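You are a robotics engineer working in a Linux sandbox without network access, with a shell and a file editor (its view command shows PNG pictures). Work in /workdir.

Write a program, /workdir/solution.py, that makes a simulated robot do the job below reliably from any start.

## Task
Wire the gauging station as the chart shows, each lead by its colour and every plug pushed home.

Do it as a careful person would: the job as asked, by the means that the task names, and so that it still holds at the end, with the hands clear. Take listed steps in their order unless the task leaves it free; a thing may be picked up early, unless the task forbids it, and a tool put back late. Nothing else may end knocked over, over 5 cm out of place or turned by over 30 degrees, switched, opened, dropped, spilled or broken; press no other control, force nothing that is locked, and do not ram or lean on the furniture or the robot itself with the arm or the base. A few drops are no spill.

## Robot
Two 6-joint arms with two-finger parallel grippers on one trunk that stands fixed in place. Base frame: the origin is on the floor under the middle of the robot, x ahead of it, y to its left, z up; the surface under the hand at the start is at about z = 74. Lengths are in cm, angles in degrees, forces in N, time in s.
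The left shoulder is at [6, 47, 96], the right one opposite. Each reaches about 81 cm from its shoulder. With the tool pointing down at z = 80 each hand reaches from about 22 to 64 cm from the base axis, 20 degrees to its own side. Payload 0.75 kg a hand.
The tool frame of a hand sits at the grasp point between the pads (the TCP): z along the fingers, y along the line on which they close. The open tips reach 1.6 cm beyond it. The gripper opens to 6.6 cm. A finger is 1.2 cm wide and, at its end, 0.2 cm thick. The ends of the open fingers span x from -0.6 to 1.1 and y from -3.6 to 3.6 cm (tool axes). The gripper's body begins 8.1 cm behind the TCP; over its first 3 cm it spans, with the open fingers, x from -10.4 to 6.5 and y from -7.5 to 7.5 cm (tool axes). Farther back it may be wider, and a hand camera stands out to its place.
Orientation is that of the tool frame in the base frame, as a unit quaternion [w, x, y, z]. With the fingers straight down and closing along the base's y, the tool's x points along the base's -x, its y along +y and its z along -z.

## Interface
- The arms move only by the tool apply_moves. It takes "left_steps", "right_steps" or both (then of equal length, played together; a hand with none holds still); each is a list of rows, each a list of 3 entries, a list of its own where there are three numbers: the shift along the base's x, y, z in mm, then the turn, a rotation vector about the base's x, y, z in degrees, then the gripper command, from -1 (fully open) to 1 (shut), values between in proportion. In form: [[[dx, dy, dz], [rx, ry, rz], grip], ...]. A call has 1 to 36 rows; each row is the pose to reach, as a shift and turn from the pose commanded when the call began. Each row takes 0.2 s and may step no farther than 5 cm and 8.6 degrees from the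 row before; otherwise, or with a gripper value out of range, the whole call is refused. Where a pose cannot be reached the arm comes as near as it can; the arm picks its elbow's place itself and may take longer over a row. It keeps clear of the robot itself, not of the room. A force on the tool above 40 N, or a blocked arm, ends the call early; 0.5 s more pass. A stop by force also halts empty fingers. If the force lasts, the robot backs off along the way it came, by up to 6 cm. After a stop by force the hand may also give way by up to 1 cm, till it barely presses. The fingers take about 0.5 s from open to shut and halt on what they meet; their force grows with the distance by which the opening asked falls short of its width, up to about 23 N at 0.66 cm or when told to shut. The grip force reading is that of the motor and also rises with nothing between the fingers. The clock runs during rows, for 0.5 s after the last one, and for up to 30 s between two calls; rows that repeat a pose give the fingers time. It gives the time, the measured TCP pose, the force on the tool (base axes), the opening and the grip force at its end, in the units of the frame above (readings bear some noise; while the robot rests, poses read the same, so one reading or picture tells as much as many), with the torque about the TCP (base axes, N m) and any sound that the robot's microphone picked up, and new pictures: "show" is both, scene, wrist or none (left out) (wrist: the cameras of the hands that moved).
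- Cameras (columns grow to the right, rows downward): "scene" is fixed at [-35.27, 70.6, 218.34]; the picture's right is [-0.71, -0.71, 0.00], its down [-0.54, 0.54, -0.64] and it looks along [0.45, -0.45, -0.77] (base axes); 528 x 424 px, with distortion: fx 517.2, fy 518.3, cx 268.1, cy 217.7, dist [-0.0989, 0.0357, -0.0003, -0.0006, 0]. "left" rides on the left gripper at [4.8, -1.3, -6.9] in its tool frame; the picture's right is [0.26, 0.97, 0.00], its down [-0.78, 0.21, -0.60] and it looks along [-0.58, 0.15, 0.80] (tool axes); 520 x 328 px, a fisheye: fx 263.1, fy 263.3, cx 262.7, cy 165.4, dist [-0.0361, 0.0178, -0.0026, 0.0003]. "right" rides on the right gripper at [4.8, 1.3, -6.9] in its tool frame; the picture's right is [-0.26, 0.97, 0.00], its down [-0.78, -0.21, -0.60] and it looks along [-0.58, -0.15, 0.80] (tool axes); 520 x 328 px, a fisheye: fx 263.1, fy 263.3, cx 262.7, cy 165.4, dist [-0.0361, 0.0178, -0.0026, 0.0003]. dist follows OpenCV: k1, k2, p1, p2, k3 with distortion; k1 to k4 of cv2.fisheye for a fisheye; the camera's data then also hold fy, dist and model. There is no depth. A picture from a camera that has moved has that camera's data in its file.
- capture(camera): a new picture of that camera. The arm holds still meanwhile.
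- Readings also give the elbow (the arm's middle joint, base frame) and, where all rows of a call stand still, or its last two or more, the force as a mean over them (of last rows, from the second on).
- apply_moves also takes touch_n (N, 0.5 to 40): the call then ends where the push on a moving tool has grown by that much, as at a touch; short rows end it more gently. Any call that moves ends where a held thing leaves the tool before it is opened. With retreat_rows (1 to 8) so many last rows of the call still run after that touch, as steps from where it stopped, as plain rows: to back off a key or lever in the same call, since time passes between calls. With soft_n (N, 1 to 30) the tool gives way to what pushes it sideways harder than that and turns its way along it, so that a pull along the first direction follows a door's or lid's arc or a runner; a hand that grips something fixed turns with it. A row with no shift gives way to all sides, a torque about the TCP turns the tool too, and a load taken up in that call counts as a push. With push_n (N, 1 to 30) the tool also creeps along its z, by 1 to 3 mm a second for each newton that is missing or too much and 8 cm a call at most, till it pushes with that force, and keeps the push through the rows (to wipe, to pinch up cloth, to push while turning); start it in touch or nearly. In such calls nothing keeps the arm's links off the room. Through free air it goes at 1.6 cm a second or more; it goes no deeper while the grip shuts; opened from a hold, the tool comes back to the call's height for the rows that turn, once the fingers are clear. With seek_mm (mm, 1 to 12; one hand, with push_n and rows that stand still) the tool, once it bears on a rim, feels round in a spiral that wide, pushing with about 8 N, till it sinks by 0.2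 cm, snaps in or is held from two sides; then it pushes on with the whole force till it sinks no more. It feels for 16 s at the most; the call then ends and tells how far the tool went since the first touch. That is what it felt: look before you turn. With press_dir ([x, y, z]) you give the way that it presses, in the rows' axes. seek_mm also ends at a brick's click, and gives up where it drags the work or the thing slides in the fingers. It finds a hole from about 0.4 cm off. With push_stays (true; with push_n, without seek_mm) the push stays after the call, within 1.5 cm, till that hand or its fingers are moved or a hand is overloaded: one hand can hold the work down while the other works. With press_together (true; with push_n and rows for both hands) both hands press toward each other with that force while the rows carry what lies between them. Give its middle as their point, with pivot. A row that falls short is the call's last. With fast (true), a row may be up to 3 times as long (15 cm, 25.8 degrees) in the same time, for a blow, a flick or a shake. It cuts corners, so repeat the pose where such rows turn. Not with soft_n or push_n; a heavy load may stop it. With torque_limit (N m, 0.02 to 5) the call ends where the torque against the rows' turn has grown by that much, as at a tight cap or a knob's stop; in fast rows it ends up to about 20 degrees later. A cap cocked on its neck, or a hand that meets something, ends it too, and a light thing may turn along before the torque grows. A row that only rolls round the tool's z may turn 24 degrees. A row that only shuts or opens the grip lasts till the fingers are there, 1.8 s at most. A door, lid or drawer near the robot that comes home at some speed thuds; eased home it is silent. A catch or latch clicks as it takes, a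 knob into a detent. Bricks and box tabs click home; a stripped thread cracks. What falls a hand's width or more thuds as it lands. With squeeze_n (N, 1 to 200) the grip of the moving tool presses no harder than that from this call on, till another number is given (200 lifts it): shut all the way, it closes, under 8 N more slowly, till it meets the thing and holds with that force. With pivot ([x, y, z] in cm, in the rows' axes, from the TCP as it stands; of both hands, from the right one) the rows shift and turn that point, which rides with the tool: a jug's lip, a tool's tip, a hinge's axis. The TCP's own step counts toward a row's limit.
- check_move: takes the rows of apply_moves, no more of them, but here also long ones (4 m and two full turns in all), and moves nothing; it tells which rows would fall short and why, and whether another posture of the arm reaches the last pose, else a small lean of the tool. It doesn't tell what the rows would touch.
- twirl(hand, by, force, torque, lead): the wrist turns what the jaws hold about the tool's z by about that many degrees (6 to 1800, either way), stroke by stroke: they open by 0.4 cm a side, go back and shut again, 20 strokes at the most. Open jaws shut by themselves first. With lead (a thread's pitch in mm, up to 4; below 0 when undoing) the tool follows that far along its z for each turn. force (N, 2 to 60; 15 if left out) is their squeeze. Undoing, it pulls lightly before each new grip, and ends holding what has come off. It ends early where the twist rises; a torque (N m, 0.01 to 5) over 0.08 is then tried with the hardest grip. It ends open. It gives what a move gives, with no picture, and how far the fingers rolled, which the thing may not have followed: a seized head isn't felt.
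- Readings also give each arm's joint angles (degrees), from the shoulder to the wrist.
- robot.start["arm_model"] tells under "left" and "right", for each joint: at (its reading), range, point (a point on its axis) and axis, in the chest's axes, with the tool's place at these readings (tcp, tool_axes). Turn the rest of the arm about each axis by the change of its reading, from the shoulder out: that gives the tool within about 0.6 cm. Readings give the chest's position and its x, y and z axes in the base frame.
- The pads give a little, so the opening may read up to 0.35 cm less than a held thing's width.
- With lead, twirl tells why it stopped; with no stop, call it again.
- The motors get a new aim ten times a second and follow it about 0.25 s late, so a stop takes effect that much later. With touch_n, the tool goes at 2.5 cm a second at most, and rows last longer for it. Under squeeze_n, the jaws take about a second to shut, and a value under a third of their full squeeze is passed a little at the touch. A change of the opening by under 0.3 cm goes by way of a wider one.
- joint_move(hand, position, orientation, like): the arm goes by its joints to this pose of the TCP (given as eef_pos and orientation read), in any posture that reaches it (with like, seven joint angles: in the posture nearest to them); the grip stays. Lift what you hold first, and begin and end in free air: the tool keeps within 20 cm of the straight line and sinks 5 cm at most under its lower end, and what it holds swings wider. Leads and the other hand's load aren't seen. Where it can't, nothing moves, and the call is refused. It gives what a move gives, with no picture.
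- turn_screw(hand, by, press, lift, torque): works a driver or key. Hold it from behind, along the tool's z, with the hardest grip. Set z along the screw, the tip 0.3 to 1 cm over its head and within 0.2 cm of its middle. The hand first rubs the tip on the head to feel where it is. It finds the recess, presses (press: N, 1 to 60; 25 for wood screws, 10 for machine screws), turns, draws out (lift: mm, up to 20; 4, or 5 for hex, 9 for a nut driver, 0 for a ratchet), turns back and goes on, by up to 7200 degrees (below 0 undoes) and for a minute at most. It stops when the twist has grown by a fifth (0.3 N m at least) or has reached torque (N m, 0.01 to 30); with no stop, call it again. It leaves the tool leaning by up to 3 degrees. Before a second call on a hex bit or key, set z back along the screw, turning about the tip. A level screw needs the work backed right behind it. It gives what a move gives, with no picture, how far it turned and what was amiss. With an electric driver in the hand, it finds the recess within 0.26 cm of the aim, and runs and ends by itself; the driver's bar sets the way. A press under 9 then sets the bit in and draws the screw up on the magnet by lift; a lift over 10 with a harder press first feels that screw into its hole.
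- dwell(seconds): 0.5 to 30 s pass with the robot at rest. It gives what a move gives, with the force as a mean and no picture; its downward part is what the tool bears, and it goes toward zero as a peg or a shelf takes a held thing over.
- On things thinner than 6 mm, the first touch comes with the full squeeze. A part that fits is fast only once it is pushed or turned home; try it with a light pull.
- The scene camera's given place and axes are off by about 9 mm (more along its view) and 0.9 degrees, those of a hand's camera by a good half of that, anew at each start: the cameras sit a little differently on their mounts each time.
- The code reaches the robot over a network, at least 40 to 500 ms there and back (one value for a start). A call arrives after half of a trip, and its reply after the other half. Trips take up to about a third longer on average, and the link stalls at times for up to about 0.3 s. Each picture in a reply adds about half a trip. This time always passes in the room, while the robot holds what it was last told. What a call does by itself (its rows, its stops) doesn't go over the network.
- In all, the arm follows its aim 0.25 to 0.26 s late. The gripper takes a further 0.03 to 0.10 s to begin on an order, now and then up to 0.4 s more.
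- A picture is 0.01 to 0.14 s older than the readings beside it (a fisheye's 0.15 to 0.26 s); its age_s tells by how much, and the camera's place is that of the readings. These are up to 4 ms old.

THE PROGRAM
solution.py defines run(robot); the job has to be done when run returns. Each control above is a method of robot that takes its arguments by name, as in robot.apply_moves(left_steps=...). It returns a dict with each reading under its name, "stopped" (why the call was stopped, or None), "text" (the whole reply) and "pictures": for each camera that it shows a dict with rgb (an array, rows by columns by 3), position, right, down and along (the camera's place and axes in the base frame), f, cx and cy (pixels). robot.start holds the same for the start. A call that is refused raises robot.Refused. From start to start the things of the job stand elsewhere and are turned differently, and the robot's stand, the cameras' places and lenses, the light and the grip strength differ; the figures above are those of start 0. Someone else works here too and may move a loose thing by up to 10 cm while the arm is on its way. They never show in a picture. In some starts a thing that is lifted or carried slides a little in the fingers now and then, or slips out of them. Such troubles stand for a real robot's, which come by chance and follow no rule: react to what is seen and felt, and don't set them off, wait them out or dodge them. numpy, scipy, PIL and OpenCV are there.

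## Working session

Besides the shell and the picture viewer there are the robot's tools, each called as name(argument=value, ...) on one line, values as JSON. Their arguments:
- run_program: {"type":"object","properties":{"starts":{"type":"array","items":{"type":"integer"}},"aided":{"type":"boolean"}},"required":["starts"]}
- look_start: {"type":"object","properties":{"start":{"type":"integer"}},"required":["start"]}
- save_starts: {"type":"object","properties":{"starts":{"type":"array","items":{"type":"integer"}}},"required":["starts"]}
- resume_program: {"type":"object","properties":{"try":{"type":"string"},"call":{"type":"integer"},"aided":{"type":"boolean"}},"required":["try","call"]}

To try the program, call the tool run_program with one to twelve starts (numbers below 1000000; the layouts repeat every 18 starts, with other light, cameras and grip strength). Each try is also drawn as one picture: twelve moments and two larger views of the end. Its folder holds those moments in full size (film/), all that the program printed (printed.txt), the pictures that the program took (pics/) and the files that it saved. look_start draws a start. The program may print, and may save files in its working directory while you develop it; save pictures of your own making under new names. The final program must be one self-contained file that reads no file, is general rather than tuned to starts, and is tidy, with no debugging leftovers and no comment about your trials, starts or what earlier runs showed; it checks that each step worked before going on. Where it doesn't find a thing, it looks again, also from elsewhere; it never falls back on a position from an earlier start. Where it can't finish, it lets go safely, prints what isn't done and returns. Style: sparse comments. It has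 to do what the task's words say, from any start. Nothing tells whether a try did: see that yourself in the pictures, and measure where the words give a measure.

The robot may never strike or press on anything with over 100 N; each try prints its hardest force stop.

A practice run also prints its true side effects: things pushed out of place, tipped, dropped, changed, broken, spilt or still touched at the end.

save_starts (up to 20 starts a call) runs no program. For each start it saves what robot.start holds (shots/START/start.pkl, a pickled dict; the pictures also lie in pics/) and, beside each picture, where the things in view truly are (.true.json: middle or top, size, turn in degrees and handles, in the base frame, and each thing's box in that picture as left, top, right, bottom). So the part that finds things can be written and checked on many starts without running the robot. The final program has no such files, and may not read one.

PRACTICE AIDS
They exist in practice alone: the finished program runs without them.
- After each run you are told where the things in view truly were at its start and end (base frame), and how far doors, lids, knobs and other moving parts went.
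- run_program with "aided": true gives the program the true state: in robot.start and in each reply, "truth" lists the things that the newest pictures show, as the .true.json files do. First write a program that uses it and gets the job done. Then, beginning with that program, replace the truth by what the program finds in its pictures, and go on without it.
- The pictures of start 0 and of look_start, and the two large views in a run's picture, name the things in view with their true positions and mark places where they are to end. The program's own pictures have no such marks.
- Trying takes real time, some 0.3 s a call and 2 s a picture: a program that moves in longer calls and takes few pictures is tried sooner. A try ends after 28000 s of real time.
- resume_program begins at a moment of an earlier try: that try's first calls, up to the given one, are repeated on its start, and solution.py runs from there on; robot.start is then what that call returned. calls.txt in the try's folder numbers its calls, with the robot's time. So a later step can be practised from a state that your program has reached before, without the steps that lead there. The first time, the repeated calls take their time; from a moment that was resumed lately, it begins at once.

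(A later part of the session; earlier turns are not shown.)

```bash
cd /workdir && cat src/f_arm.py src/g_station.py
```

```text
# Arms. Joints: shoulder turn and lift, elbow, forearm roll, wrist bend, tool roll.

UPPER_ARM, FOREARM, WRIST, ELBOW_KINK = 30.594, 30.0, 20.0, np.radians(11.31)
JOINT_RANGE = np.radians([(-175, 175), (-104, 70), (2, 178), (-175, 175), (-105, 126), (-175, 175)])
STICTION = np.radians([0.1, 0.55, 0.4, 0.2, 0.2, 0.3])
FULL_OPENING = 6.6


def shoulder(hand):
    return np.array([6.0, 47.0 * SIDE[hand], 96.0])


def linkage(hand, q):
    """The tool's place and frame, and each joint's axis and a point on it."""
    swung = about_z(q[0])
    elbow = shoulder(hand) + UPPER_ARM * (swung @ about_y(q[1] + ELBOW_KINK))[:, 2]
    forearm = swung @ about_y(q[1] + q[2])
    wrist = elbow + FOREARM * forearm[:, 2]
    rolled = forearm @ about_z(q[3])
    frame = rolled @ about_y(q[4]) @ about_z(q[5])
    axes = np.array([Z, swung[:, 1], swung[:, 1], forearm[:, 2], rolled[:, 1], frame[:, 2]])
    points = np.array([shoulder(hand), shoulder(hand), elbow, wrist, wrist, wrist])
    return wrist + WRIST * frame[:, 2], frame, axes, points


def joints_for(hand, pos, frame):
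    """The elbow-up posture for a pose; the elbow is straight where the pose is out of reach."""
    wrist = pos - WRIST * frame[:, 2] - shoulder(hand)
    span = min(np.linalg.norm(wrist), UPPER_ARM + FOREARM - 1e-3)
    swing = np.arctan2(wrist[1], wrist[0])
    lift = (np.arctan2(np.hypot(wrist[0], wrist[1]), wrist[2])
            - np.arccos((UPPER_ARM ** 2 + span ** 2 - FOREARM ** 2) / (2 * UPPER_ARM * span)))
    bend = np.arccos((span ** 2 - UPPER_ARM ** 2 - FOREARM ** 2) / (2 * UPPER_ARM * FOREARM))
    rest = (about_z(swing) @ about_y(lift + bend)).T @ frame
    return np.array([swing, lift - ELBOW_KINK, bend + ELBOW_KINK, np.arctan2(rest[1, 2], rest[0, 2]),
                     np.arccos(np.clip(rest[2, 2], -1, 1)), np.arctan2(rest[2, 1], -rest[2, 0])])


class Arm:
    """An arm's state, with what has been learnt of its joints' offsets and its camera's mount."""

    def __init__(self, hand, readings):
        self.hand, self.grip = hand, -1.0
        self.offsets, self.lag = np.zeros(6), np.zeros(6)
        self.read(readings)
        view = View(readings['pictures'][hand])
        pos, frame = linkage(hand, self.joints)[:2]
        self.given_mount = self.measured_mount = self.mount = ((view.pos - pos) @ frame, frame.T @ view.frame)
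        self.mount_fits = []

    def read(self, readings):
        sign = -SIDE[self.hand]
        q = np.radians(readings[self.hand + '_joint angles'])[[0, 1, 3, 4, 5, 6]] * [sign, 1, 1, sign, 1, sign]
        pos, frame, axes, points = linkage(self.hand, q)
        told = Rotation.from_quat(np.roll(readings[self.hand + '_orientation'], -1)).as_matrix()
        jac = np.r_[np.cross(axes, pos - points).T, 8 * axes.T]
        miss = np.r_[readings[self.hand + '_eef_pos'] - pos, 8 * turn_of(told @ frame.T)]
        self.joints = q + np.linalg.solve(jac.T @ jac + 50 * np.eye(6), jac.T @ miss)
        self.width = readings[self.hand + '_width']

    @property
    def pose(self):
        return linkage(self.hand, self.joints + self.offsets)[:2]

    def open_to(self, width):
        self.grip = float(1 - 2 * width / FULL_OPENING)

    def place(self, view):
        pos, frame = linkage(self.hand, view.joints + self.offsets)[:2]
        view.pos, view.frame = pos + frame @ self.mount[0], frame @ self.mount[1]

    def view(self, picture):
        view = View(picture)
        view.hand, view.joints, view.marks = self.hand, self.joints, {}
        if len(self.mount_fits) < 5 and self.width > 6:
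            self.measure_mount(view)
        view.free = view.round * (1 - finger_mask(view.placed(*self.mount), self.width))
        self.place(view)
        return view

    def measure_mount(self, view):
        pos, frame, score = fit_mount(view.placed(*self.given_mount), self.width)
        if score > 0.75:
            self.mount_fits.append(np.r_[pos, turn_of(frame @ self.given_mount[1].T)])
            fit = np.median(self.mount_fits, axis=0)
            self.measured_mount = self.mount = (fit[:3], turn(fit[3:]) @ self.given_mount[1])

    def strain(self, pos, frame):
        """0 for an easy posture, rising to 1 at the limits of the arm."""
        q = joints_for(self.hand, pos, frame) - self.offsets
        room = np.degrees(np.minimum(q - JOINT_RANGE[:, 0], JOINT_RANGE[:, 1] - q)).min()
        return max((25 - room) / 21, (50 - np.degrees(q[2] - ELBOW_KINK)) / 34, (35 - np.degrees(q[4])) / 25, 0)

    def route(self, stops, stride):
        """Joint readings along straight lines through these poses; the tool rolls the way that its range allows."""
        route = [self.joints + self.offsets]
        for pos, frame in stops:
            start, first = linkage(self.hand, route[-1])[:2]
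            normal = np.cross(first[:, 2], frame[:, 2])
            tilt = unit(normal) * np.arctan2(np.linalg.norm(normal), first[:, 2] @ frame[:, 2])
            short = turn_of((turn(tilt) @ first).T @ frame)[2]
            legs = []
            for roll in (short, short - np.copysign(2 * np.pi, short)):
                swing = np.degrees(np.hypot(roll, np.linalg.norm(tilt)))
                shares = np.linspace(0, 1, int(max(np.linalg.norm(pos - start) / stride, swing / 7)) + 2)
                legs.append([joints_for(self.hand, start + s * (pos - start), turn(s * tilt) @ first @ about_z(s * roll))
                             for s in shares])
            route += min(legs, key=lambda leg: np.abs(np.diff(leg, axis=0)[:, 5]).max() > 1.5 * np.pi)[1:]
        return [q - self.offsets for q in route[1:]]

    def rows(self, route):
        """Rows for a route, with each joint's aim led by its stiction."""
        pos0, frame0 = linkage(self.hand, self.joints + self.lag)[:2]
        rows, lead, before = [], self.lag, self.joints
        for q in route:
            lead = np.clip(lead + 4 * (q - before), -STICTION, STICTION)
            pos, frame = linkage(self.hand, q + lead)[:2]
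            rows.append([(10 * (pos - pos0)).tolist(), np.degrees(turn_of(frame @ frame0.T)).tolist(), self.grip])
            before = q
        self.aim, self.lead = q + lead, lead
        return rows

    def arrive(self, readings):
        before = self.joints
        self.read(readings)
        slid = ramp(np.abs(self.joints - before), np.radians(0.5), np.radians(2))
        behind = np.clip(self.aim - self.joints, -STICTION, STICTION)
        self.lag = np.zeros(6) if readings['stopped'] else behind + slid * (self.lead - behind)


class Body:
    """The robot's two arms, moved in true coordinates."""

    def __init__(self, robot):
        self.robot, self.reply = robot, robot.start
        self.arms = {hand: Arm(hand, robot.start) for hand in HANDS}
        self.sounds = []

    def move(self, stops, stride=3.0, rest=1, **options):
        """Takes each hand through its list of poses; False if something stopped it."""
        routes = {hand: self.arms[hand].route(poses, stride) or [self.arms[hand].joints] for hand, poses in stops.items()}
        count = max(map(len, routes.values())) + rest
        for first in range(0, count, 22):
            part = range(first, min(first + 22, count))
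            self.reply = self.robot.apply_moves(**{
                hand + '_steps': self.arms[hand].rows([route[min(k, len(route) - 1)] for k in part])
                for hand, route in routes.items()}, **options)
            self.sounds += re.findall(r'^heard: (.*)', self.reply['text'], re.MULTILINE)
            for hand in routes:
                self.arms[hand].arrive(self.reply)
            if self.reply['stopped']:
                return False
        return True

    def settle(self, hand, pos, frame, tolerance, tries=4):
        """Moves a hand, then corrects it until it stands within the tolerance."""
        for _ in range(tries):
            if not self.move({hand: [(pos, frame)]}, 1.5):
                return False
            if np.linalg.norm(self.arms[hand].pose[0] - pos) < tolerance:
                return True
        return False

    def set_opening(self, hand, width):
        self.arms[hand].open_to(width)
        return self.move({hand: []}, rest=4)

    def look(self, hand):
        return self.arms[hand].view(self.robot.capture(camera=hand)['pictures'][hand])


# Lettering

@functools.lru_cache(None)
def letters(text):
    sheet = Image.new('L', (50 * len(text) + 40, 100))
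    ImageDraw.Draw(sheet).text((10, 10), text, 255, ImageFont.load_default(60), stroke_width=2)
    ink = np.array(sheet.crop(sheet.getbbox()), np.float32) / 255
    return cv2.resize(ink, None, fx=0.6 if len(text) > 1 else 0.52, fy=0.5, interpolation=cv2.INTER_AREA)


def lettering(across, up, text, middle, height, widest):
    """The ink of a line of text, sampled as face_points samples a face."""
    ink = letters(text)
    scale = max(ink.shape[0] / height, ink.shape[1] / widest)
    pixels = np.stack(np.meshgrid((across - middle[0]) * scale, (middle[1] - up[::-1]) * scale), -1)
    return pick(ink, pixels + (np.array(ink.shape[::-1]) - 1) / 2)


def detail(image, fine, coarse):
    return cv2.GaussianBlur(image, (0, 0), fine) - cv2.GaussianBlur(image, (0, 0), coarse)


def correlation(image, seen, pattern, least_seen):
    """Normalised correlation of a pattern with the seen part of an image, at each shift."""
    seen, pattern = seen.astype(np.float32), pattern.astype(np.float32)
    image, ones = (image - image.mean()) * seen, np.ones_like(pattern)
    count, i, ii, p, pp, ip = (cv2.matchTemplate(a, b, cv2.TM_CCORR) for a, b in (
        (seen, ones), (image, ones), (image ** 2, ones), (seen, pattern), (seen, pattern ** 2), (image, pattern)))
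    count = np.maximum(count, 1)
    spread = np.sqrt(np.maximum((ii - i * i / count) * (pp - p * p / count), 0)) + 0.02 * count
    return (ip - i * p / count) / spread * (count >= least_seen * pattern.size)


# The station. A box's frame sits on its face at the height of the sockets, with x into the box.

SOCKET_HEIGHT = BENCH + 4.0
FIXTURE, AMPLIFIER, HAND_KEY, PRINTER = BOXES = ('PROBE FIXTURE', 'GAUGE AMPLIFIER', 'HAND KEY', 'SLIP PRINTER')
SOCKETS = {(FIXTURE, 'A'): 6.0, (FIXTURE, 'B'): 0.0, (FIXTURE, 'C'): -6.0,
           (AMPLIFIER, '1'): 10.72, (AMPLIFIER, '2'): 5.36, (AMPLIFIER, '3'): 0.0,
           (AMPLIFIER, 'KEY'): -5.36, (AMPLIFIER, 'PRINT'): -10.72, (HAND_KEY, 'KEY'): 0.0, (PRINTER, 'DATA'): 0.0}
SOLIDS = {FIXTURE: [((0, -10, -4), (11, 10, 3)), ((2.5, -7.5, 3), (11, 7.5, 9)), ((1, -12.6, -4), (10, 12.6, -3.2))],
          AMPLIFIER: [((0, -13.8, -4), (10, 13.8, 7)), ((1, -16.4, -4), (9, 16.4, -3.2)),
                      ((11, -35, -4), (40, 35, 33))],
          HAND_KEY: [((0, -3, -4), (6, 3, 4)), ((1, -5.6, -4), (5, 5.6, -3.2))],
          PRINTER: [((0, -5, -4), (13, 5, 4.5)), ((2, -4, 4.5), (13, 4, 9)), ((1, -7.6, -4), (12, 7.6, -3.2))]}


class Station:
    def __init__(self, boxes):
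        self.boxes, self.seated = boxes, {}

    def box(self, name):
        x, y, yaw = self.boxes[name]
        return np.array([x, y, SOCKET_HEIGHT]), about_z(yaw)

    def socket(self, socket):
        pos, frame = self.box(socket[0])
        return pos + SOCKETS[socket] * frame[:, 1], frame

    def in_front(self, distance, y, z, yaw, pitch):
        """A tool's pose so far in front of the row of boxes."""
        pos, frame = self.box(AMPLIFIER)
        x = pos[0] - (distance + (y - pos[1]) * frame[1, 0]) / frame[0, 0]
        return np.array([x, y, z]), tool_frame(heading(frame[:, 0]) + yaw, pitch)

    def distance(self, points):
        """How far in front of the row."""
        pos, frame = self.box(AMPLIFIER)
        return (pos - points) @ frame[:, 0]

    def clearance(self, points):
        """How far the points are from the nearest box or seated plug; below 0 inside."""
        least = np.full(points.shape[:-1], np.inf)
        for name, solids in SOLIDS.items():
            pos, frame = self.box(name)
            local = (points - pos) @ frame
            for low, high in solids:
                least = np.minimum(least, box_distance(local, low, high))
        for pos, frame in map(self.socket, self.seated):
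            least = np.minimum(least, box_distance((points - pos) @ frame, (-4.2, -0.8, -0.8), (0, 0.8, 0.8)))
        return least

    def on_bench(self, points):
        pos, frame = self.box(AMPLIFIER)
        local = (points - pos) @ frame
        free = (np.abs(local[..., 0] + 17) < 22) & (np.abs(local[..., 1] + 3) < 55)
        close = free & (local[..., 0] > -1)
        free[close] = self.clearance(points[close] + 0.5 * Z) > 0.4
        return free


def label_scores(view, pos, frame):
    """How well the print over a ring reads as each socket's label."""
    across, up = np.arange(-2.8, 2.81, 0.1), np.arange(0.8, 3.11, 0.1)
    scores = np.full(len(SOCKETS), -1.0)
    for tilt in (-0.1, 0, 0.1):
        points = face_points(pos, frame @ turn(tilt * X), across, up)
        tile, seen = detail(view.sample(view.grey, points), 0.6, 2.5), view.sample(view.free, points) > 0.99
        for k, (box, text) in enumerate(SOCKETS):
            ink = detail(lettering(across, up, text, (0, 1.95), 1.35, 4.05), 1.1, 2.5)[3:-3, 4:-4]
            scores[k] = max(scores[k], correlation(tile, seen, -ink if box == AMPLIFIER else ink, 0.9).max())
    return scores


def name_sockets(view):
    """Marks the sockets whose labels can be read in a view; gives their rough places."""
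    best = {}
    for pos, _ in find_rings(view):
        scores = label_scores(view, pos, np.eye(3))
        second, first = np.sort(scores)[-2:]
        socket = list(SOCKETS)[scores.argmax()]
        if first > max(0.6, second + 0.06, best.get(socket, (0,))[0]):
            best[socket] = (first, pos)
    view.marks.update({socket: view.project(pos) for socket, (_, pos) in best.items()})
    return {socket: pos for socket, (_, pos) in best.items()}


def spot_socket(view, pos, frame, doubt):
    """Finds a socket's ring near where it should be; gives its place and how much of it fits."""
    sight = unit(pos - view.pos)
    steps = np.arange(-doubt, doubt + 0.01, 0.1)
    places = pos + grid((0,), steps, steps) @ frame.T
    likeness = ring_likeness(view, places, frame)
    if likeness.max() < 0.25 or sight @ frame[:, 0] < 0.3:
        return pos, 0.0
    return fit_ring(view, places[likeness.argmax()], frame, (doubt, 1, 1), (2, 1.5, 1.5))


def adjust(arms, station, plugs, views, doubts):
    """Fits joint offsets, camera mounts, boxes and plugs' places to the views' marks.

    doubts: the pixel misses that still count as good, round by round.
    """
    ends = np.cumsum([0] + [12] * len(arms) + [3] * (len(station.boxes) + len(plugs)))
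    slots = dict(zip([*arms, *station.boxes, *plugs], map(slice, ends[:-1], ends[1:])))
    for doubt in doubts:
        terms = [view_terms(arms[view.hand], station, view, slots, ends[-1], doubt) for view in views if view.marks]
        terms += prior_terms(arms, station, plugs, slots, np.eye(ends[-1]))
        jac, miss = (np.concatenate([term[k] for term in terms]) for k in range(2))
        step = np.linalg.solve(jac.T @ jac + 1e-3 * np.eye(ends[-1]), jac.T @ miss)
        for hand, arm in arms.items():
            own = step[slots[hand]]
            arm.offsets = arm.offsets + own[:6]
            arm.mount = (arm.mount[0] + own[6:9], turn(own[9:]) @ arm.mount[1])
        for name in station.boxes:
            station.boxes[name] = station.boxes[name] + step[slots[name]]
        for plug in plugs:
            plug.pos = plug.pos + step[slots[plug]]
        for view in views:
            arms[view.hand].place(view)


def view_terms(arm, station, view, slots, size, doubt):
    _, frame, axes, pivots = linkage(arm.hand, view.joints + arm.offsets)
    points = np.array([station.socket(mark)[0] if mark in SOCKETS else mark.pos for mark in view.marks])
    pixels = view.project(points)
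    slopes = (view.project(points[:, None] + 1e-3 * np.eye(3)) - pixels[:, None]).transpose(0, 2, 1) / 1e-3
    motion = np.zeros((len(points), size, 3))
    for row, mark, point in zip(motion, view.marks, points):
        row[slots[arm.hand]] = -np.r_[np.cross(axes, point - pivots), frame.T, np.cross(frame.T, point - view.pos)]
        if mark in SOCKETS:
            row[slots[mark[0]]] = X, Y, np.cross(Z, point - station.box(mark[0])[0])
        else:
            row[slots[mark]] = np.eye(3)
    jac = (slopes @ motion.transpose(0, 2, 1)).reshape(-1, size)
    miss = np.array(list(view.marks.values())) - pixels
    spread = np.array([0.3 if mark in SOCKETS else 0.6 for mark in view.marks])
    spread *= max(1, doubt / 2) * (1 + (np.linalg.norm(miss, axis=1) / doubt) ** 2)
    play = jac[:, slots[arm.hand]][:, :6] * np.radians(0.12)
    whiten = np.linalg.inv(np.linalg.cholesky(np.diag(np.repeat(spread, 2) ** 2) + play @ play.T))
    return whiten @ jac, whiten @ miss.ravel()


def prior_terms(arms, station, plugs, slots, eye):
    terms = []
    for hand, arm in arms.items():
        pos, frame = arm.measured_mount
        away = np.r_[arm.offsets, arm.mount[0] - pos, turn_of(arm.mount[1] @ frame.T)]
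        spread = np.r_[np.radians([1.2, 1.2, 1.2, 3, 3, 3]), [0.05] * 3, [0.004] * 3]
        terms.append((eye[slots[hand]] / spread[:, None], -away / spread))
    for plug in plugs:
        terms.append((eye[slots[plug]][2:] / 0.12, [(BENCH + BODY_HALF[2] - plug.pos[2]) / 0.12]))
    first = next(iter(station.boxes))
    for name in list(station.boxes)[1:]:
        (pos0, frame), pos = station.box(first), station.box(name)[0]
        rows0, rows = eye[slots[first]], eye[slots[name]]
        out_of_row = frame[:2, 0] @ (rows - rows0)[:2] + (pos - pos0) @ frame[:, 1] * rows0[2]
        terms.append((np.array([out_of_row / 0.5, (rows - rows0)[2] / 0.01]),
                      [(pos0 - pos) @ frame[:, 0] / 0.5, (station.boxes[first] - station.boxes[name])[2] / 0.01]))
    return terms
```

```bash
cd /workdir && cat src/h_chart.py src/i_survey.py src/j_plan.py; cat dev/hook0.py dev/lib.py
```

```text
# The chart: five rows, each a coloured lead between two cells that name a box and a socket

CHART_LEAN = np.radians(30)
CHART_ROWS = 4.88 * np.arange(2, -3, -1)
CHART_CELLS = [(side * 13.3, row) for row in CHART_ROWS for side in (-1, 1)]


@functools.lru_cache(None)
def chart_pattern(step):
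    """What is dark on and around any such chart."""
    across, up = np.arange(-23, 23.01, 0.1), np.arange(-14, 18.51, 0.1)
    u, v = np.meshgrid(across, up[::-1])
    ink = lettering(across, up, 'GAUGING STATION: LEADS', (-0.55, 14.55), 2.05, 37.3)
    ink += 0.5 * ((np.abs(u) > 21) | (v > 16.8))
    for row in CHART_ROWS:
        ink += 0.8 * (np.abs(v - row) < np.where(np.abs(u) > 5.8, 0.75, 0.4)) * (np.abs(u) < 7)
        ink += 0.4 * (np.abs(v - row - 1.35) < 0.65) * (np.abs(u) < 3)
        ink += 0.35 * (np.abs(v - row - 1.25) < 0.5) * (np.abs(np.abs(u) - 13.3) < 5.4)
        ink += 0.5 * (np.abs(v - row + 0.72) < 1.0) * (np.abs(np.abs(u) - 13.3) < 1.0)
    return -detail(ink.astype(np.float32), 4, 14)[::step, ::step]


def find_chart(view, station):
    """The middle of the chart's middle row, its frame and how well it matches."""
    origin, facing = station.box(AMPLIFIER)
    across, up = np.arange(-55, 55, 0.4), np.arange(-24, 26, 0.4)
    light = view.rgb.min(axis=2)

    def trial(depth, yaw, lean):
        frame = facing @ about_z(yaw) @ about_y(CHART_LEAN + lean)
        middle = origin + depth * facing[:, 0] + 18 * Z
        points = face_points(middle, frame, across, up)
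        match = correlation(detail(view.sample(light, points), 0.7, 3.5), view.sample(view.free, points) > 0.99,
                            chart_pattern(4), 0.6)
        row, col = np.unravel_index(match.argmax(), match.shape)
        return points[row, col] - 23 * frame[:, 1] - 18.5 * frame[:, 2], frame, float(match.max())

    best = max(grid(np.arange(10, 36, 3), (-0.2, 0, 0.2), (0,)), key=lambda p: trial(*p)[2])
    for scale in (1, 0.5, 0.25):
        for step in np.diag([1.5, 0.1, 0.05]) * scale:
            best = max((best, best - step, best + step), key=lambda p: trial(*p)[2])
    return trial(*best)


def read_chart(view, pos, frame):
    """How well each cell names each socket and each row shows each colour; NaN where hidden."""
    cells, rows = np.zeros((len(CHART_CELLS), len(SOCKETS))), np.zeros((len(CHART_ROWS), len(COLOURS)))
    across = np.arange(-6, 6.01, 0.15)
    lines = ((0, 1.25, 1.15, 10.8, 0.3), (1, -0.72, 2.1, 10.8, 0.7))
    for scores, (u, v) in zip(cells, CHART_CELLS):
        for part, level, height, widest, weight in lines:
            up = level + np.arange(-0.5 * height - 0.7, 0.5 * height + 0.71, 0.15)
            points = face_points(pos, frame, u + across, v + up)
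            tile, seen = detail(view.sample(view.grey, points), 0.6, 3), view.sample(view.free, points) > 0.99
            if seen[4:-4, 8:-8].mean() < 0.9:
                scores[:] = np.nan
            for k, socket in enumerate(SOCKETS):
                ink = detail(lettering(across, up, socket[part], (0, level), height, widest), 1.3, 3)
                scores[k] += weight * correlation(tile, seen, -ink[4:-4, 5:-5], 0.7).max()
    for scores, v in zip(rows, CHART_ROWS):
        points = face_points(pos, frame, np.arange(-6, 6.1, 0.5), v + np.arange(-0.4, 0.41, 0.2))
        seen = (view.sample(view.free, points) > 0.99).all(axis=0)
        shares = [view.sample(view.colour(c), points).max(axis=0) @ seen / max(seen.sum(), 1) for c in COLOURS[:-1]]
        scores[:] = np.append(shares, 0.6 - 2 * max(shares)) if seen.sum() > 8 else np.nan
    return cells, rows


def sure_choice(readings, least):
    """The best one-to-one choice over several readings, or None if it is in doubt."""
    readings = np.array(readings)
    counts = np.isfinite(readings).sum(axis=0)
    scores = np.nansum(readings, axis=0) / np.maximum(counts, 1)
    rows, choice = linear_sum_assignment(-scores)
    chosen = scores[rows, choice]
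    by_swap = chosen[:, None] + chosen - scores[:, choice] - scores[:, choice].T + np.eye(len(rows))
    return choice if (chosen < least).sum() <= 1 and by_swap.min() > 0.04 else None


def wiring_of(readings):
    """The two sockets of each colour, or None while the chart has not been read for sure."""
    if not readings:
        return None
    cells, rows = (sure_choice([reading[k] for reading in readings], 0.25) for k in range(2))
    if cells is None or rows is None:
        return None
    return {COLOURS[c]: [list(SOCKETS)[k] for k in pair] for c, pair in zip(rows, cells.reshape(-1, 2))}


# The survey: boxes, chart, and the arms' own errors

class Unfinished(Exception):
    pass


def look_from(body, left, right):
    body.move({'left': [left], 'right': [right]}, rest=2)
    return [body.look(hand) for hand in HANDS]


def find_station(body):
    """Finds the four boxes by their sockets' labels; gives the station and the views taken."""
    views, guesses = [], {name: [] for name in BOXES}
    stands = [(35, 24, -10), (35, 2, -34), (36, 36, -22), (36, 13, -46), (28, 20, -16), (28, 0, -38)]
    for count, (x, *ys) in enumerate(stands):
        for view in look_from(body, *[(np.array([x, y, 89.0]), tool_frame(0, 45)) for y in ys]):
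            views.append(view)
            for socket, pos in name_sockets(view).items():
                guesses[socket[0]].append(pos - SOCKETS[socket] * Y)
        if count and all(guesses.values()) and all(sum(len(v.marks) for v in views if v.hand == h) > 4 for h in HANDS):
            station = Station({name: np.append(np.median(guesses[name], axis=0)[:2], 0) for name in BOXES})
            adjust(body.arms, station, [], views, (60, 30, 15, 8, 4, 2, 2))
            return station, views
    raise Unfinished('the boxes were not found')


def mark_sockets(view, station, doubt):
    for socket in SOCKETS:
        view.marks.pop(socket, None)
        pos, frame = station.socket(socket)
        if np.linalg.norm(pos - view.pos) < 42 and view.sample(view.free, pos[None])[0] > 0.99:
            found, score = spot_socket(view, pos, frame, doubt)
            if score > 0.85:
                view.marks[socket] = view.project(found)


def mark_plugs(views, station):
    """Marks the plugs that show in two or more views."""
    sightings = {}
    for view in views:
        for plug in find_plugs(view, COLOURS, station.on_bench, 1.0):
            if plug.score > 0.75:
                same = [p for p in sightings if p.colour == plug.colour and np.linalg.norm(p.pos - plug.pos) < 3]
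                sightings.setdefault(same[0] if same else plug, []).append((view, view.project(plug.pos)))
    plugs = [plug for plug, seen in sightings.items() if len(seen) > 1]
    for plug in plugs:
        for view, pixel in sightings[plug]:
            view.marks[plug] = pixel
    return plugs


def calibrate(body, station, views):
    """Adds views from both sides and fits the arms and the station to all of them."""
    for yaw, *ys in ((55, 11, -36), (-55, 26, -14)):
        for view in look_from(body, *[station.in_front(16, y, 88, yaw, 25) for y in ys]):
            name_sockets(view)
            views.append(view)
    adjust(body.arms, station, [], views, (30, 15, 8, 4, 2))
    for view in views:
        mark_sockets(view, station, 1.0)
    adjust(body.arms, station, [], views, (8, 4, 2))
    plugs = mark_plugs(views, station)
    adjust(body.arms, station, plugs, views, (15, 8, 4, 2, 2))


def read_wiring(body, station, views):
    readings = []

    def read(view):
        pos, frame, match = find_chart(view, station)
        if match > 0.5:
            readings.append(read_chart(view, pos, frame))

    for view in views:
        read(view)
    for distance, left, right, pitch in ((20, 8, -22, 54), (16, 20, -10, 58), (26, 2, -32, 52), (16, 12, -26, 44)):
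        poses = [station.in_front(distance, y, 106, -0.9 * (y - station.box(AMPLIFIER)[0][1]), pitch)
                 for y in (left, right)]
        for view in look_from(body, *poses):
            read(view)
        wiring = wiring_of(readings)
        if wiring:
            return wiring
    raise Unfinished('the chart could not be read')


# Choosing a grip

PAD = np.array([0.3, 0.0, 1.2])
HOME = -1.05
CARRY_HEIGHT, TRAVEL_HEIGHT = BENCH + 7.3, BENCH + 16.5
LEAST_ROOM = 0.45


@functools.lru_cache(None)
def hand_points(width):
    """Points over the gripper and the wrist, in the tool's frame."""
    blade = np.concatenate([np.linspace(BLADE[a], BLADE[b], 7) for a, b in ((1, 6), (0, 7), (0, 3), (5, 6), (6, 7))])
    rail = grid(np.linspace(-3, 3, 5), np.linspace(-7.6, 7.6, 13), (-7.2, -8.7, -10.2))
    bracket = grid(np.linspace(-11.2, -4, 6), np.linspace(-2.6, 2.6, 4), (-9.3, -13.5))
    camera = grid((4.5, 6.8), np.linspace(-3.4, 3.4, 5), (-6.3, -8.5, -11))
    wrist = np.concatenate([circle(z, 4.5, 12)[:, ::-1] for z in (-12, -15, -18, -21, -24)])
    return np.concatenate([*both_fingers(np.r_[blade, KNUCKLE, FINGER_BASE], width), rail, bracket, camera, wrist])


def room_at(station, pos, frame, width):
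    points = pos + hand_points(width) @ frame.T
    return station.clearance(points[station.distance(points) < 7]).min(initial=2.5)


def pose_cost(arm, station, poses, width):
    """How awkward these tool poses are; infinite where one is out of reach or too near a box."""
    strain = max(arm.strain(*pose) for pose in poses)
    room = min(room_at(station, *pose, width) for pose in poses) if strain < 1 else 0
    return 2 * strain ** 2 + 2 * max(1.3 - room, 0) ** 2 if room > LEAST_ROOM else np.inf


class Grip:
    """A way to take a plug: the tool leans back along it by pitch and sideways by roll."""

    def __init__(self, hand, pitch, roll, backward=False):
        self.hand, self.pitch, self.roll, self.backward = hand, pitch, roll, backward
        self.opening, self.tip_height, self.shift = 2.7, 0.25, -0.15

    def pose(self, plug, raised=0.0):
        yaw = heading(plug.axis) + 180 * self.backward
        frame = tool_frame(yaw, self.pitch, self.roll)
        up = -tool_frame(yaw, 0, self.roll)[:, 2]
        lowest = ((grid((-0.2, 0.78), (-0.9, 0.9), (1.6,)) - PAD) @ frame[2]).min()
        rise = (self.tip_height - BODY_HALF[2] - lowest) / up[2]
        return plug.pos + self.shift * plug.axis + (rise + raised) * up - frame @ PAD, frame

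    def hover(self, plug):
        pos, frame = self.pose(plug, 2.0)
        return pos - 2.6 * frame[:, 2], frame

    def held(self, plug):
        """The plug as it should lie in the shut fingers, in the tool's frame."""
        pos, frame = self.pose(plug)
        lying = tool_frame(180 * self.backward, self.pitch).T
        return Plug(plug.colour, (plug.pos - pos) @ frame * [1, 0, 1], lying)

    def cost(self, arm, station, plug):
        poses = [self.pose(plug), self.pose(plug, 2.0), self.hover(plug)]
        return 0.6 * (self.roll / 20) ** 2 + pose_cost(arm, station, poses, self.opening)


def holding(held, pos, frame):
    """The tool's pose that puts a held plug at this pose."""
    tool = frame @ held.frame.T
    return pos - tool @ held.pos, tool


def facing(held, socket_pose, roll, gap, aside=(0, 0)):
    """The tool's pose that leaves this gap between a held plug's pin and a socket."""
    pos, frame = socket_pose
    return holding(held, pos + frame @ np.r_[-PIN_TIP - gap, aside], frame @ turn(np.radians(roll) * X))


def best_insertion(arm, station, held, socket):
    """The cost and the roll about the pin of the easiest way into a socket."""
    def cost(roll):
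        poses = [facing(held, station.socket(socket), roll, gap) for gap in (HOME, 4)]
        overdriven = arm.strain(*facing(held, station.socket(socket), roll, HOME - 0.8))
        return 0.5 * (roll / 20) ** 2 + pose_cost(arm, station, poses, 2.4) if overdriven < 1 else np.inf

    return min((cost(roll), roll) for roll in range(-24, 25, 6))


def short_turn(arm, first, second):
    """Whether the wrist can go from one pose to another by the smaller turn."""
    poses = [(first[0] + s * (second[0] - first[0]), turn(s * turn_of(second[1] @ first[1].T)) @ first[1])
             for s in np.linspace(0, 1, 5)]
    return np.abs(np.diff([joints_for(arm.hand, *pose)[5] for pose in poses])).max() < np.pi


def best_plan(arms, station, plug, socket):
    """The cost and the grip of the easiest way to bring a plug straight into a socket."""
    plans = [(np.inf, None)]
    for (hand, arm), pitch in itertools.product(arms.items(), range(16, 41, 4)):
        grips = [Grip(hand, pitch, roll) for roll in range(-28, 29, 7)]
        cost, grip = min(((grip.cost(arm, station, plug), grip) for grip in grips), key=lambda pair: pair[0])
        if np.isfinite(cost):
            held = grip.held(plug)
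            more, roll = best_insertion(arm, station, held, socket)
            if short_turn(arm, grip.pose(plug), facing(held, station.socket(socket), roll, 4)):
                plans.append((cost + more + 0.5 * ((pitch - 24) / 12) ** 2, grip))
    return min(plans, key=lambda pair: pair[0])


import pickle, time, traceback
np.set_printoptions(precision=2, suppress=True, linewidth=200)
LOG = []
class Spy:
    def __init__(s, robot): s.r, s.start, s.Refused = robot, robot.start, robot.Refused; s.n = 0
    def __getattr__(s, name):
        def call(**kw):
            r = getattr(s.r, name)(**kw); s.n += 1
            LOG.append((name, kw, r)); s.last = r
            if r.get('stopped'): print('   STOP', s.n, r['stopped'][:150])
            return r
        return call
def run_survey(robot):
    body = Body(robot)
    first = [body.arms[h].view(robot.start['pictures'][h]) for h in HANDS]
    station, views = find_station(body)
    front = list(views); views += first
    calibrate(body, station, views)
    wiring = read_wiring(body, station, front[:4])
    print({c: [s[1] for s in w] for c, w in wiring.items()}, [len(v.marks) for v in views])
    print([np.r_[b[:2], np.degrees(b[2])] for b in station.boxes.values()], *[np.degrees(a.offsets) for a in body.arms.values()])
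    look_from(body, station.in_front(21, 16, 108, 0, 3), station.in_front(21, -26, 108, 0, 3))
    pickle.dump((station.boxes, {h: (a.offsets, a.mount) for h, a in body.arms.items()}), open('cal.pkl', 'wb'))
def run(robot):
    try: run_survey(Spy(robot))
    except Exception: print(traceback.format_exc()[-900:])
    pickle.dump((robot.start, LOG), open('log.pkl', 'wb'))
import sys, glob, pickle, json, time
sys.path.insert(0,'/workdir'); sys.path.insert(0,'/workdir/dev')
from mont import mont
for f in sorted(glob.glob('/workdir/src/*.py')): exec(compile(open(f).read(), f, 'exec'))
from cam0 import plugs_truth
import kin0
np.set_printoptions(precision=2,suppress=True,linewidth=200)
def draw_plug(im, view, p, s=1, col=(255,0,255)):
    m,px,n,b=plug_outline(view,p.pos,p.frame)
    for q in px: im[int(np.clip((q[1]+.5)*s,0,im.shape[0]-1)),int(np.clip((q[0]+.5)*s,0,im.shape[1]-1))]=col
def big(view,s=1):
    return cv2.resize(view.rgb[...,::-1].astype(np.uint8),None,fx=s,fy=s,interpolation=cv2.INTER_CUBIC)
def all_truth(st):
    T={}
    for c in ['scene','left','right']:
        for t in json.load(open(f'/workdir/shots/{st}/pics/000_{c}.true.json'))['things']: T[(t['name'],tuple(t['centre']))]=t
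    return plugs_truth(list(T.values()))
def crop(im,c,s,w=40,h=30):
    x,y=int(c[0]*s),int(c[1]*s); P=cv2.copyMakeBorder(im,h*s,h*s,w*s,w*s,cv2.BORDER_CONSTANT)
    x=np.clip(x,0,im.shape[1]); y=np.clip(y,0,im.shape[0])
    return P[y:y+2*h*s,x:x+2*w*s].copy()
def load_run(d):
    """arms (calibrated), station, list of views with .truth"""
    S,L=pickle.load(open(d+'/log.pkl','rb')); boxes,cal=pickle.load(open(d+'/cal.pkl','rb'))
    arms={h:Arm(h,S) for h in HANDS}
    for h,a in arms.items(): a.offsets,a.mount=cal[h]; a.mount_fits=[0]*9
    V=[]
    for k,(n,kw,r) in enumerate(L):
        if n=='capture':
            h=kw['camera']; v=arms[h].view(r['pictures'][h]); v.truth=r.get('truth'); v.call=k+1; v.width=arms[h].width; v.tool=arms[h].pose; V.append(v)
        elif 'left_eef_pos' in r:
            for a in arms.values(): a.read(r)
    return arms,Station(boxes),V
```

```bash
cd /workdir && cat dev/cam0.py | tail -30; cat dev/exp4.py dev/base0.py; ls runs/011_start1 runs/011_start1/* | head -60; cat runs/007_start0/printed.txt | head -60
```

```text
            x, y = q[..., 0] * d, q[..., 1] * d
        else:
            a, b = q[..., 0] / q[..., 2], q[..., 1] / q[..., 2]; r2 = a*a + b*b; k = s.k
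            d = 1 + r2 * (k[0] + r2 * (k[1] + r2 * k[4]))
            x = a*d + 2*k[2]*a*b + k[3]*(r2 + 2*a*a); y = b*d + k[2]*(r2 + 2*b*b) + 2*k[3]*a*b
        return np.stack([x * s.fx + s.cx, y * s.fy + s.cy], -1)
    def rays(s, uv):
        uv = np.asarray(uv, float)
        x, y = (uv[..., 0] - s.cx) / s.fx, (uv[..., 1] - s.cy) / s.fy
        d = np.maximum(np.hypot(x, y), 1e-9); t = d.copy(); k = s.k
        for _ in range(8):
            t2 = t * t
            t = d / (1 + t2 * (k[0] + t2 * (k[1] + t2 * (k[2] + t2 * k[3])))) if s.fish else d / (1 + t2 * (k[0] + t2 * (k[1] + t2 * k[4])))
        if not s.fish: t = np.arctan(t)
        return np.stack([x / d * np.sin(t), y / d * np.sin(t), np.cos(t)], -1) @ s.R.T
    def on_plane(s, uv, z):
        r = s.rays(uv)
        return s.p + r * ((z - s.p[2]) / r[..., 2])[..., None]
def plugs_truth(things):
    out = []
    for t in things:
        if t['name'].endswith('plug'):
            c = np.array(t['centre']); col = t['name'].split()[0]
            L = [l for l in things if l['name'] == col + ' lead']
            d = None
            if L:
                ends = np.array(L[0]['corners']); e = ends[np.argmin(np.linalg.norm(ends - c, axis=1))]
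                if abs(np.linalg.norm(c - e) - 2.3) < 0.25: d = (c - e) / np.linalg.norm(c - e)
            out.append((col, c, d, t))
    return out
def run(robot):
    b = Bot(robot)
    rng = np.random.default_rng(int(robot.start['left_eef_pos'][0] * 100))
    cmd = {h: b.pose(h) for h in ('left', 'right')}
    moves = []
    def to(h, p, R, hold=1):
        p0, R0 = cmd[h]
        r = b.rel(h, np.asarray(p) - p0, rotvec(R @ R0.T), hold=hold, step=4)
        cmd[h] = (np.asarray(p, float), R)
        if r['stopped']: print(r['stopped']); cmd[h] = b.pose(h)
        moves.append((h, cmd[h], {k: v for k, v in r.items() if k.startswith(h + '_') or k in ('t', 'stopped')}))
    for h in ('left', 'right'):
        b.log.append(('start', h, {'pictures': {h: robot.start['pictures'][h]}, 'truth': robot.start['truth']}, {k: v for k, v in robot.start.items() if k not in ('pictures','left','right','scene','arm_model')}))
    for h, s in (('left', 1), ('right', -1)):
        o = 'right' if h == 'left' else 'left'
        to(o, [28, -s * 42, 100], tool_axes(0, 10))
        off = -7 if h == 'right' else 0
        views = [([33, 25, 100], 0, 0), ([33, 10, 100], 0, -15), ([36, 22, 90], 0, 40), ([36, 10, 89], -20, 45), ([36, 0, 89], 0, 45), ([40, 10, 92], 0, 5),
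                 ([40, 25, 88], 80, 10), ([42, 12, 88], 95, 5), ([44, 5, 88], -80, 15), ([42, -8, 88], -90, 20), ([32, 10, 86], -90, 10), ([30, 15, 86], 90, 10),
                 ([42, 20, 87], 0, 20), ([42, 5, 87], 0, 25), ([42, -3, 87], 0, 25), ([30, 0, 90], -30, 10)]
        for p, yaw, pitch in views:
            p = np.array([p[0], s * p[1] + off, p[2]], float)
            if s * yaw != 0 and abs(yaw) > 60 and abs(rotvec(tool_axes(s * yaw, pitch) @ cmd[h][1].T)[2]) > 150:
                to(h, cmd[h][0], tool_axes(0, 10))
            to(h, p, tool_axes(s * yaw, pitch), hold=2)
            b.snap(h, 'view')
        c = np.array([42, s * 12 + off, 87.0]); R = tool_axes(0, 20)
        for i in range(24):
            sc = [0.15, 0.4, 1.0, 2.0][(i // 3) % 4]
            to(h, c + rng.normal(size=3) * sc * [1, 1, 0.5], Rot.from_rotvec(rng.normal(size=3) * sc * 0.02).as_matrix() @ R, hold=i % 3)
            if i % 4 == 3: b.snap(h, 'small')
    b.save()
    pickle.dump(moves, open('moves.pkl', 'wb'))
import numpy as np, cv2, pickle, time
from scipy.spatial.transform import Rotation as Rot

DOWN = np.diag([-1.0, 1.0, -1.0])
def rot(axis, deg):
    return Rot.from_rotvec(np.radians(deg) * np.asarray(axis, float)).as_matrix()
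def tool_axes(yaw, pitch, roll=0.0):
    return rot([0,0,1], yaw) @ rot([1,0,0], roll) @ rot([0,1,0], -pitch) @ DOWN
def quat_mat(q):
    return Rot.from_quat([q[1], q[2], q[3], q[0]]).as_matrix()
def rotvec(R):
    return np.degrees(Rot.from_matrix(R).as_rotvec())

class Bot:
    def __init__(s, robot):
        s.r = robot; s.last = robot.start; s.grip = {'left': -1.0, 'right': -1.0}; s.log = []
    def pose(s, h):
        return np.array(s.last[h + '_eef_pos'], float), quat_mat(s.last[h + '_orientation'])
    def rows(s, h, dp, dr, n):
        return [[list(map(float, 10 * np.asarray(dp) * k / n)), list(map(float, np.asarray(dr) * k / n)), s.grip[h]] for k in range(1, n + 1)]
    def rel(s, h, dp, dr=(0,0,0), step=3.0, n=None, hold=0, **kw):
        n = n or int(max(1, np.ceil(np.linalg.norm(dp) / step), np.ceil(np.linalg.norm(dr) / 7)))
        rows = s.rows(h, dp, dr, n)
        rows += [rows[-1]] * hold
        s.last = s.r.apply_moves(**{h + '_steps': rows}, **kw)
        return s.last
    def goto(s, h, p, R, **kw):
        p0, R0 = s.pose(h)
        return s.rel(h, np.asarray(p) - p0, rotvec(R @ R0.T), **kw)
    def snap(s, h, tag=''):
        r = s.r.capture(camera=h)
        s.log.append((tag, h, r, {k: v for k, v in s.last.items() if k not in ('pictures','left','right','scene','arm_model')}))
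        return r
    def save(s):
        pickle.dump(s.log, open('log.pkl', 'wb'))
runs/011_start1/cal.pkl
runs/011_start1/calls.txt
runs/011_start1/film.png
runs/011_start1/log.pkl
runs/011_start1/printed.txt
runs/011_start1/solution.py

runs/011_start1:
cal.pkl
calls.txt
film
film.png
log.pkl
pics
printed.txt
solution.py

runs/011_start1/film:
00_0s.png
01_5s.png
02_11s.png
03_11s.png
04_19s.png
05_24s.png
06_30s.png
07_35s.png
08_49s.png
09_49s.png
10_60s.png
11_61s.png

runs/011_start1/pics:
000_left.json
000_left.png
000_right.json
000_right.png
000_scene.json
000_scene.png
004_left.json
004_left.png
005_right.json
005_right.png
008_left.json
008_left.png
009_right.json
009_right.png
013_left.json
013_left.png
014_right.json
014_right.png
020_left.json
020_left.png
021_right.json
021_right.png
025_left.json
025_left.png
026_right.json
026_right.png
029_left.json
029_left.png
```

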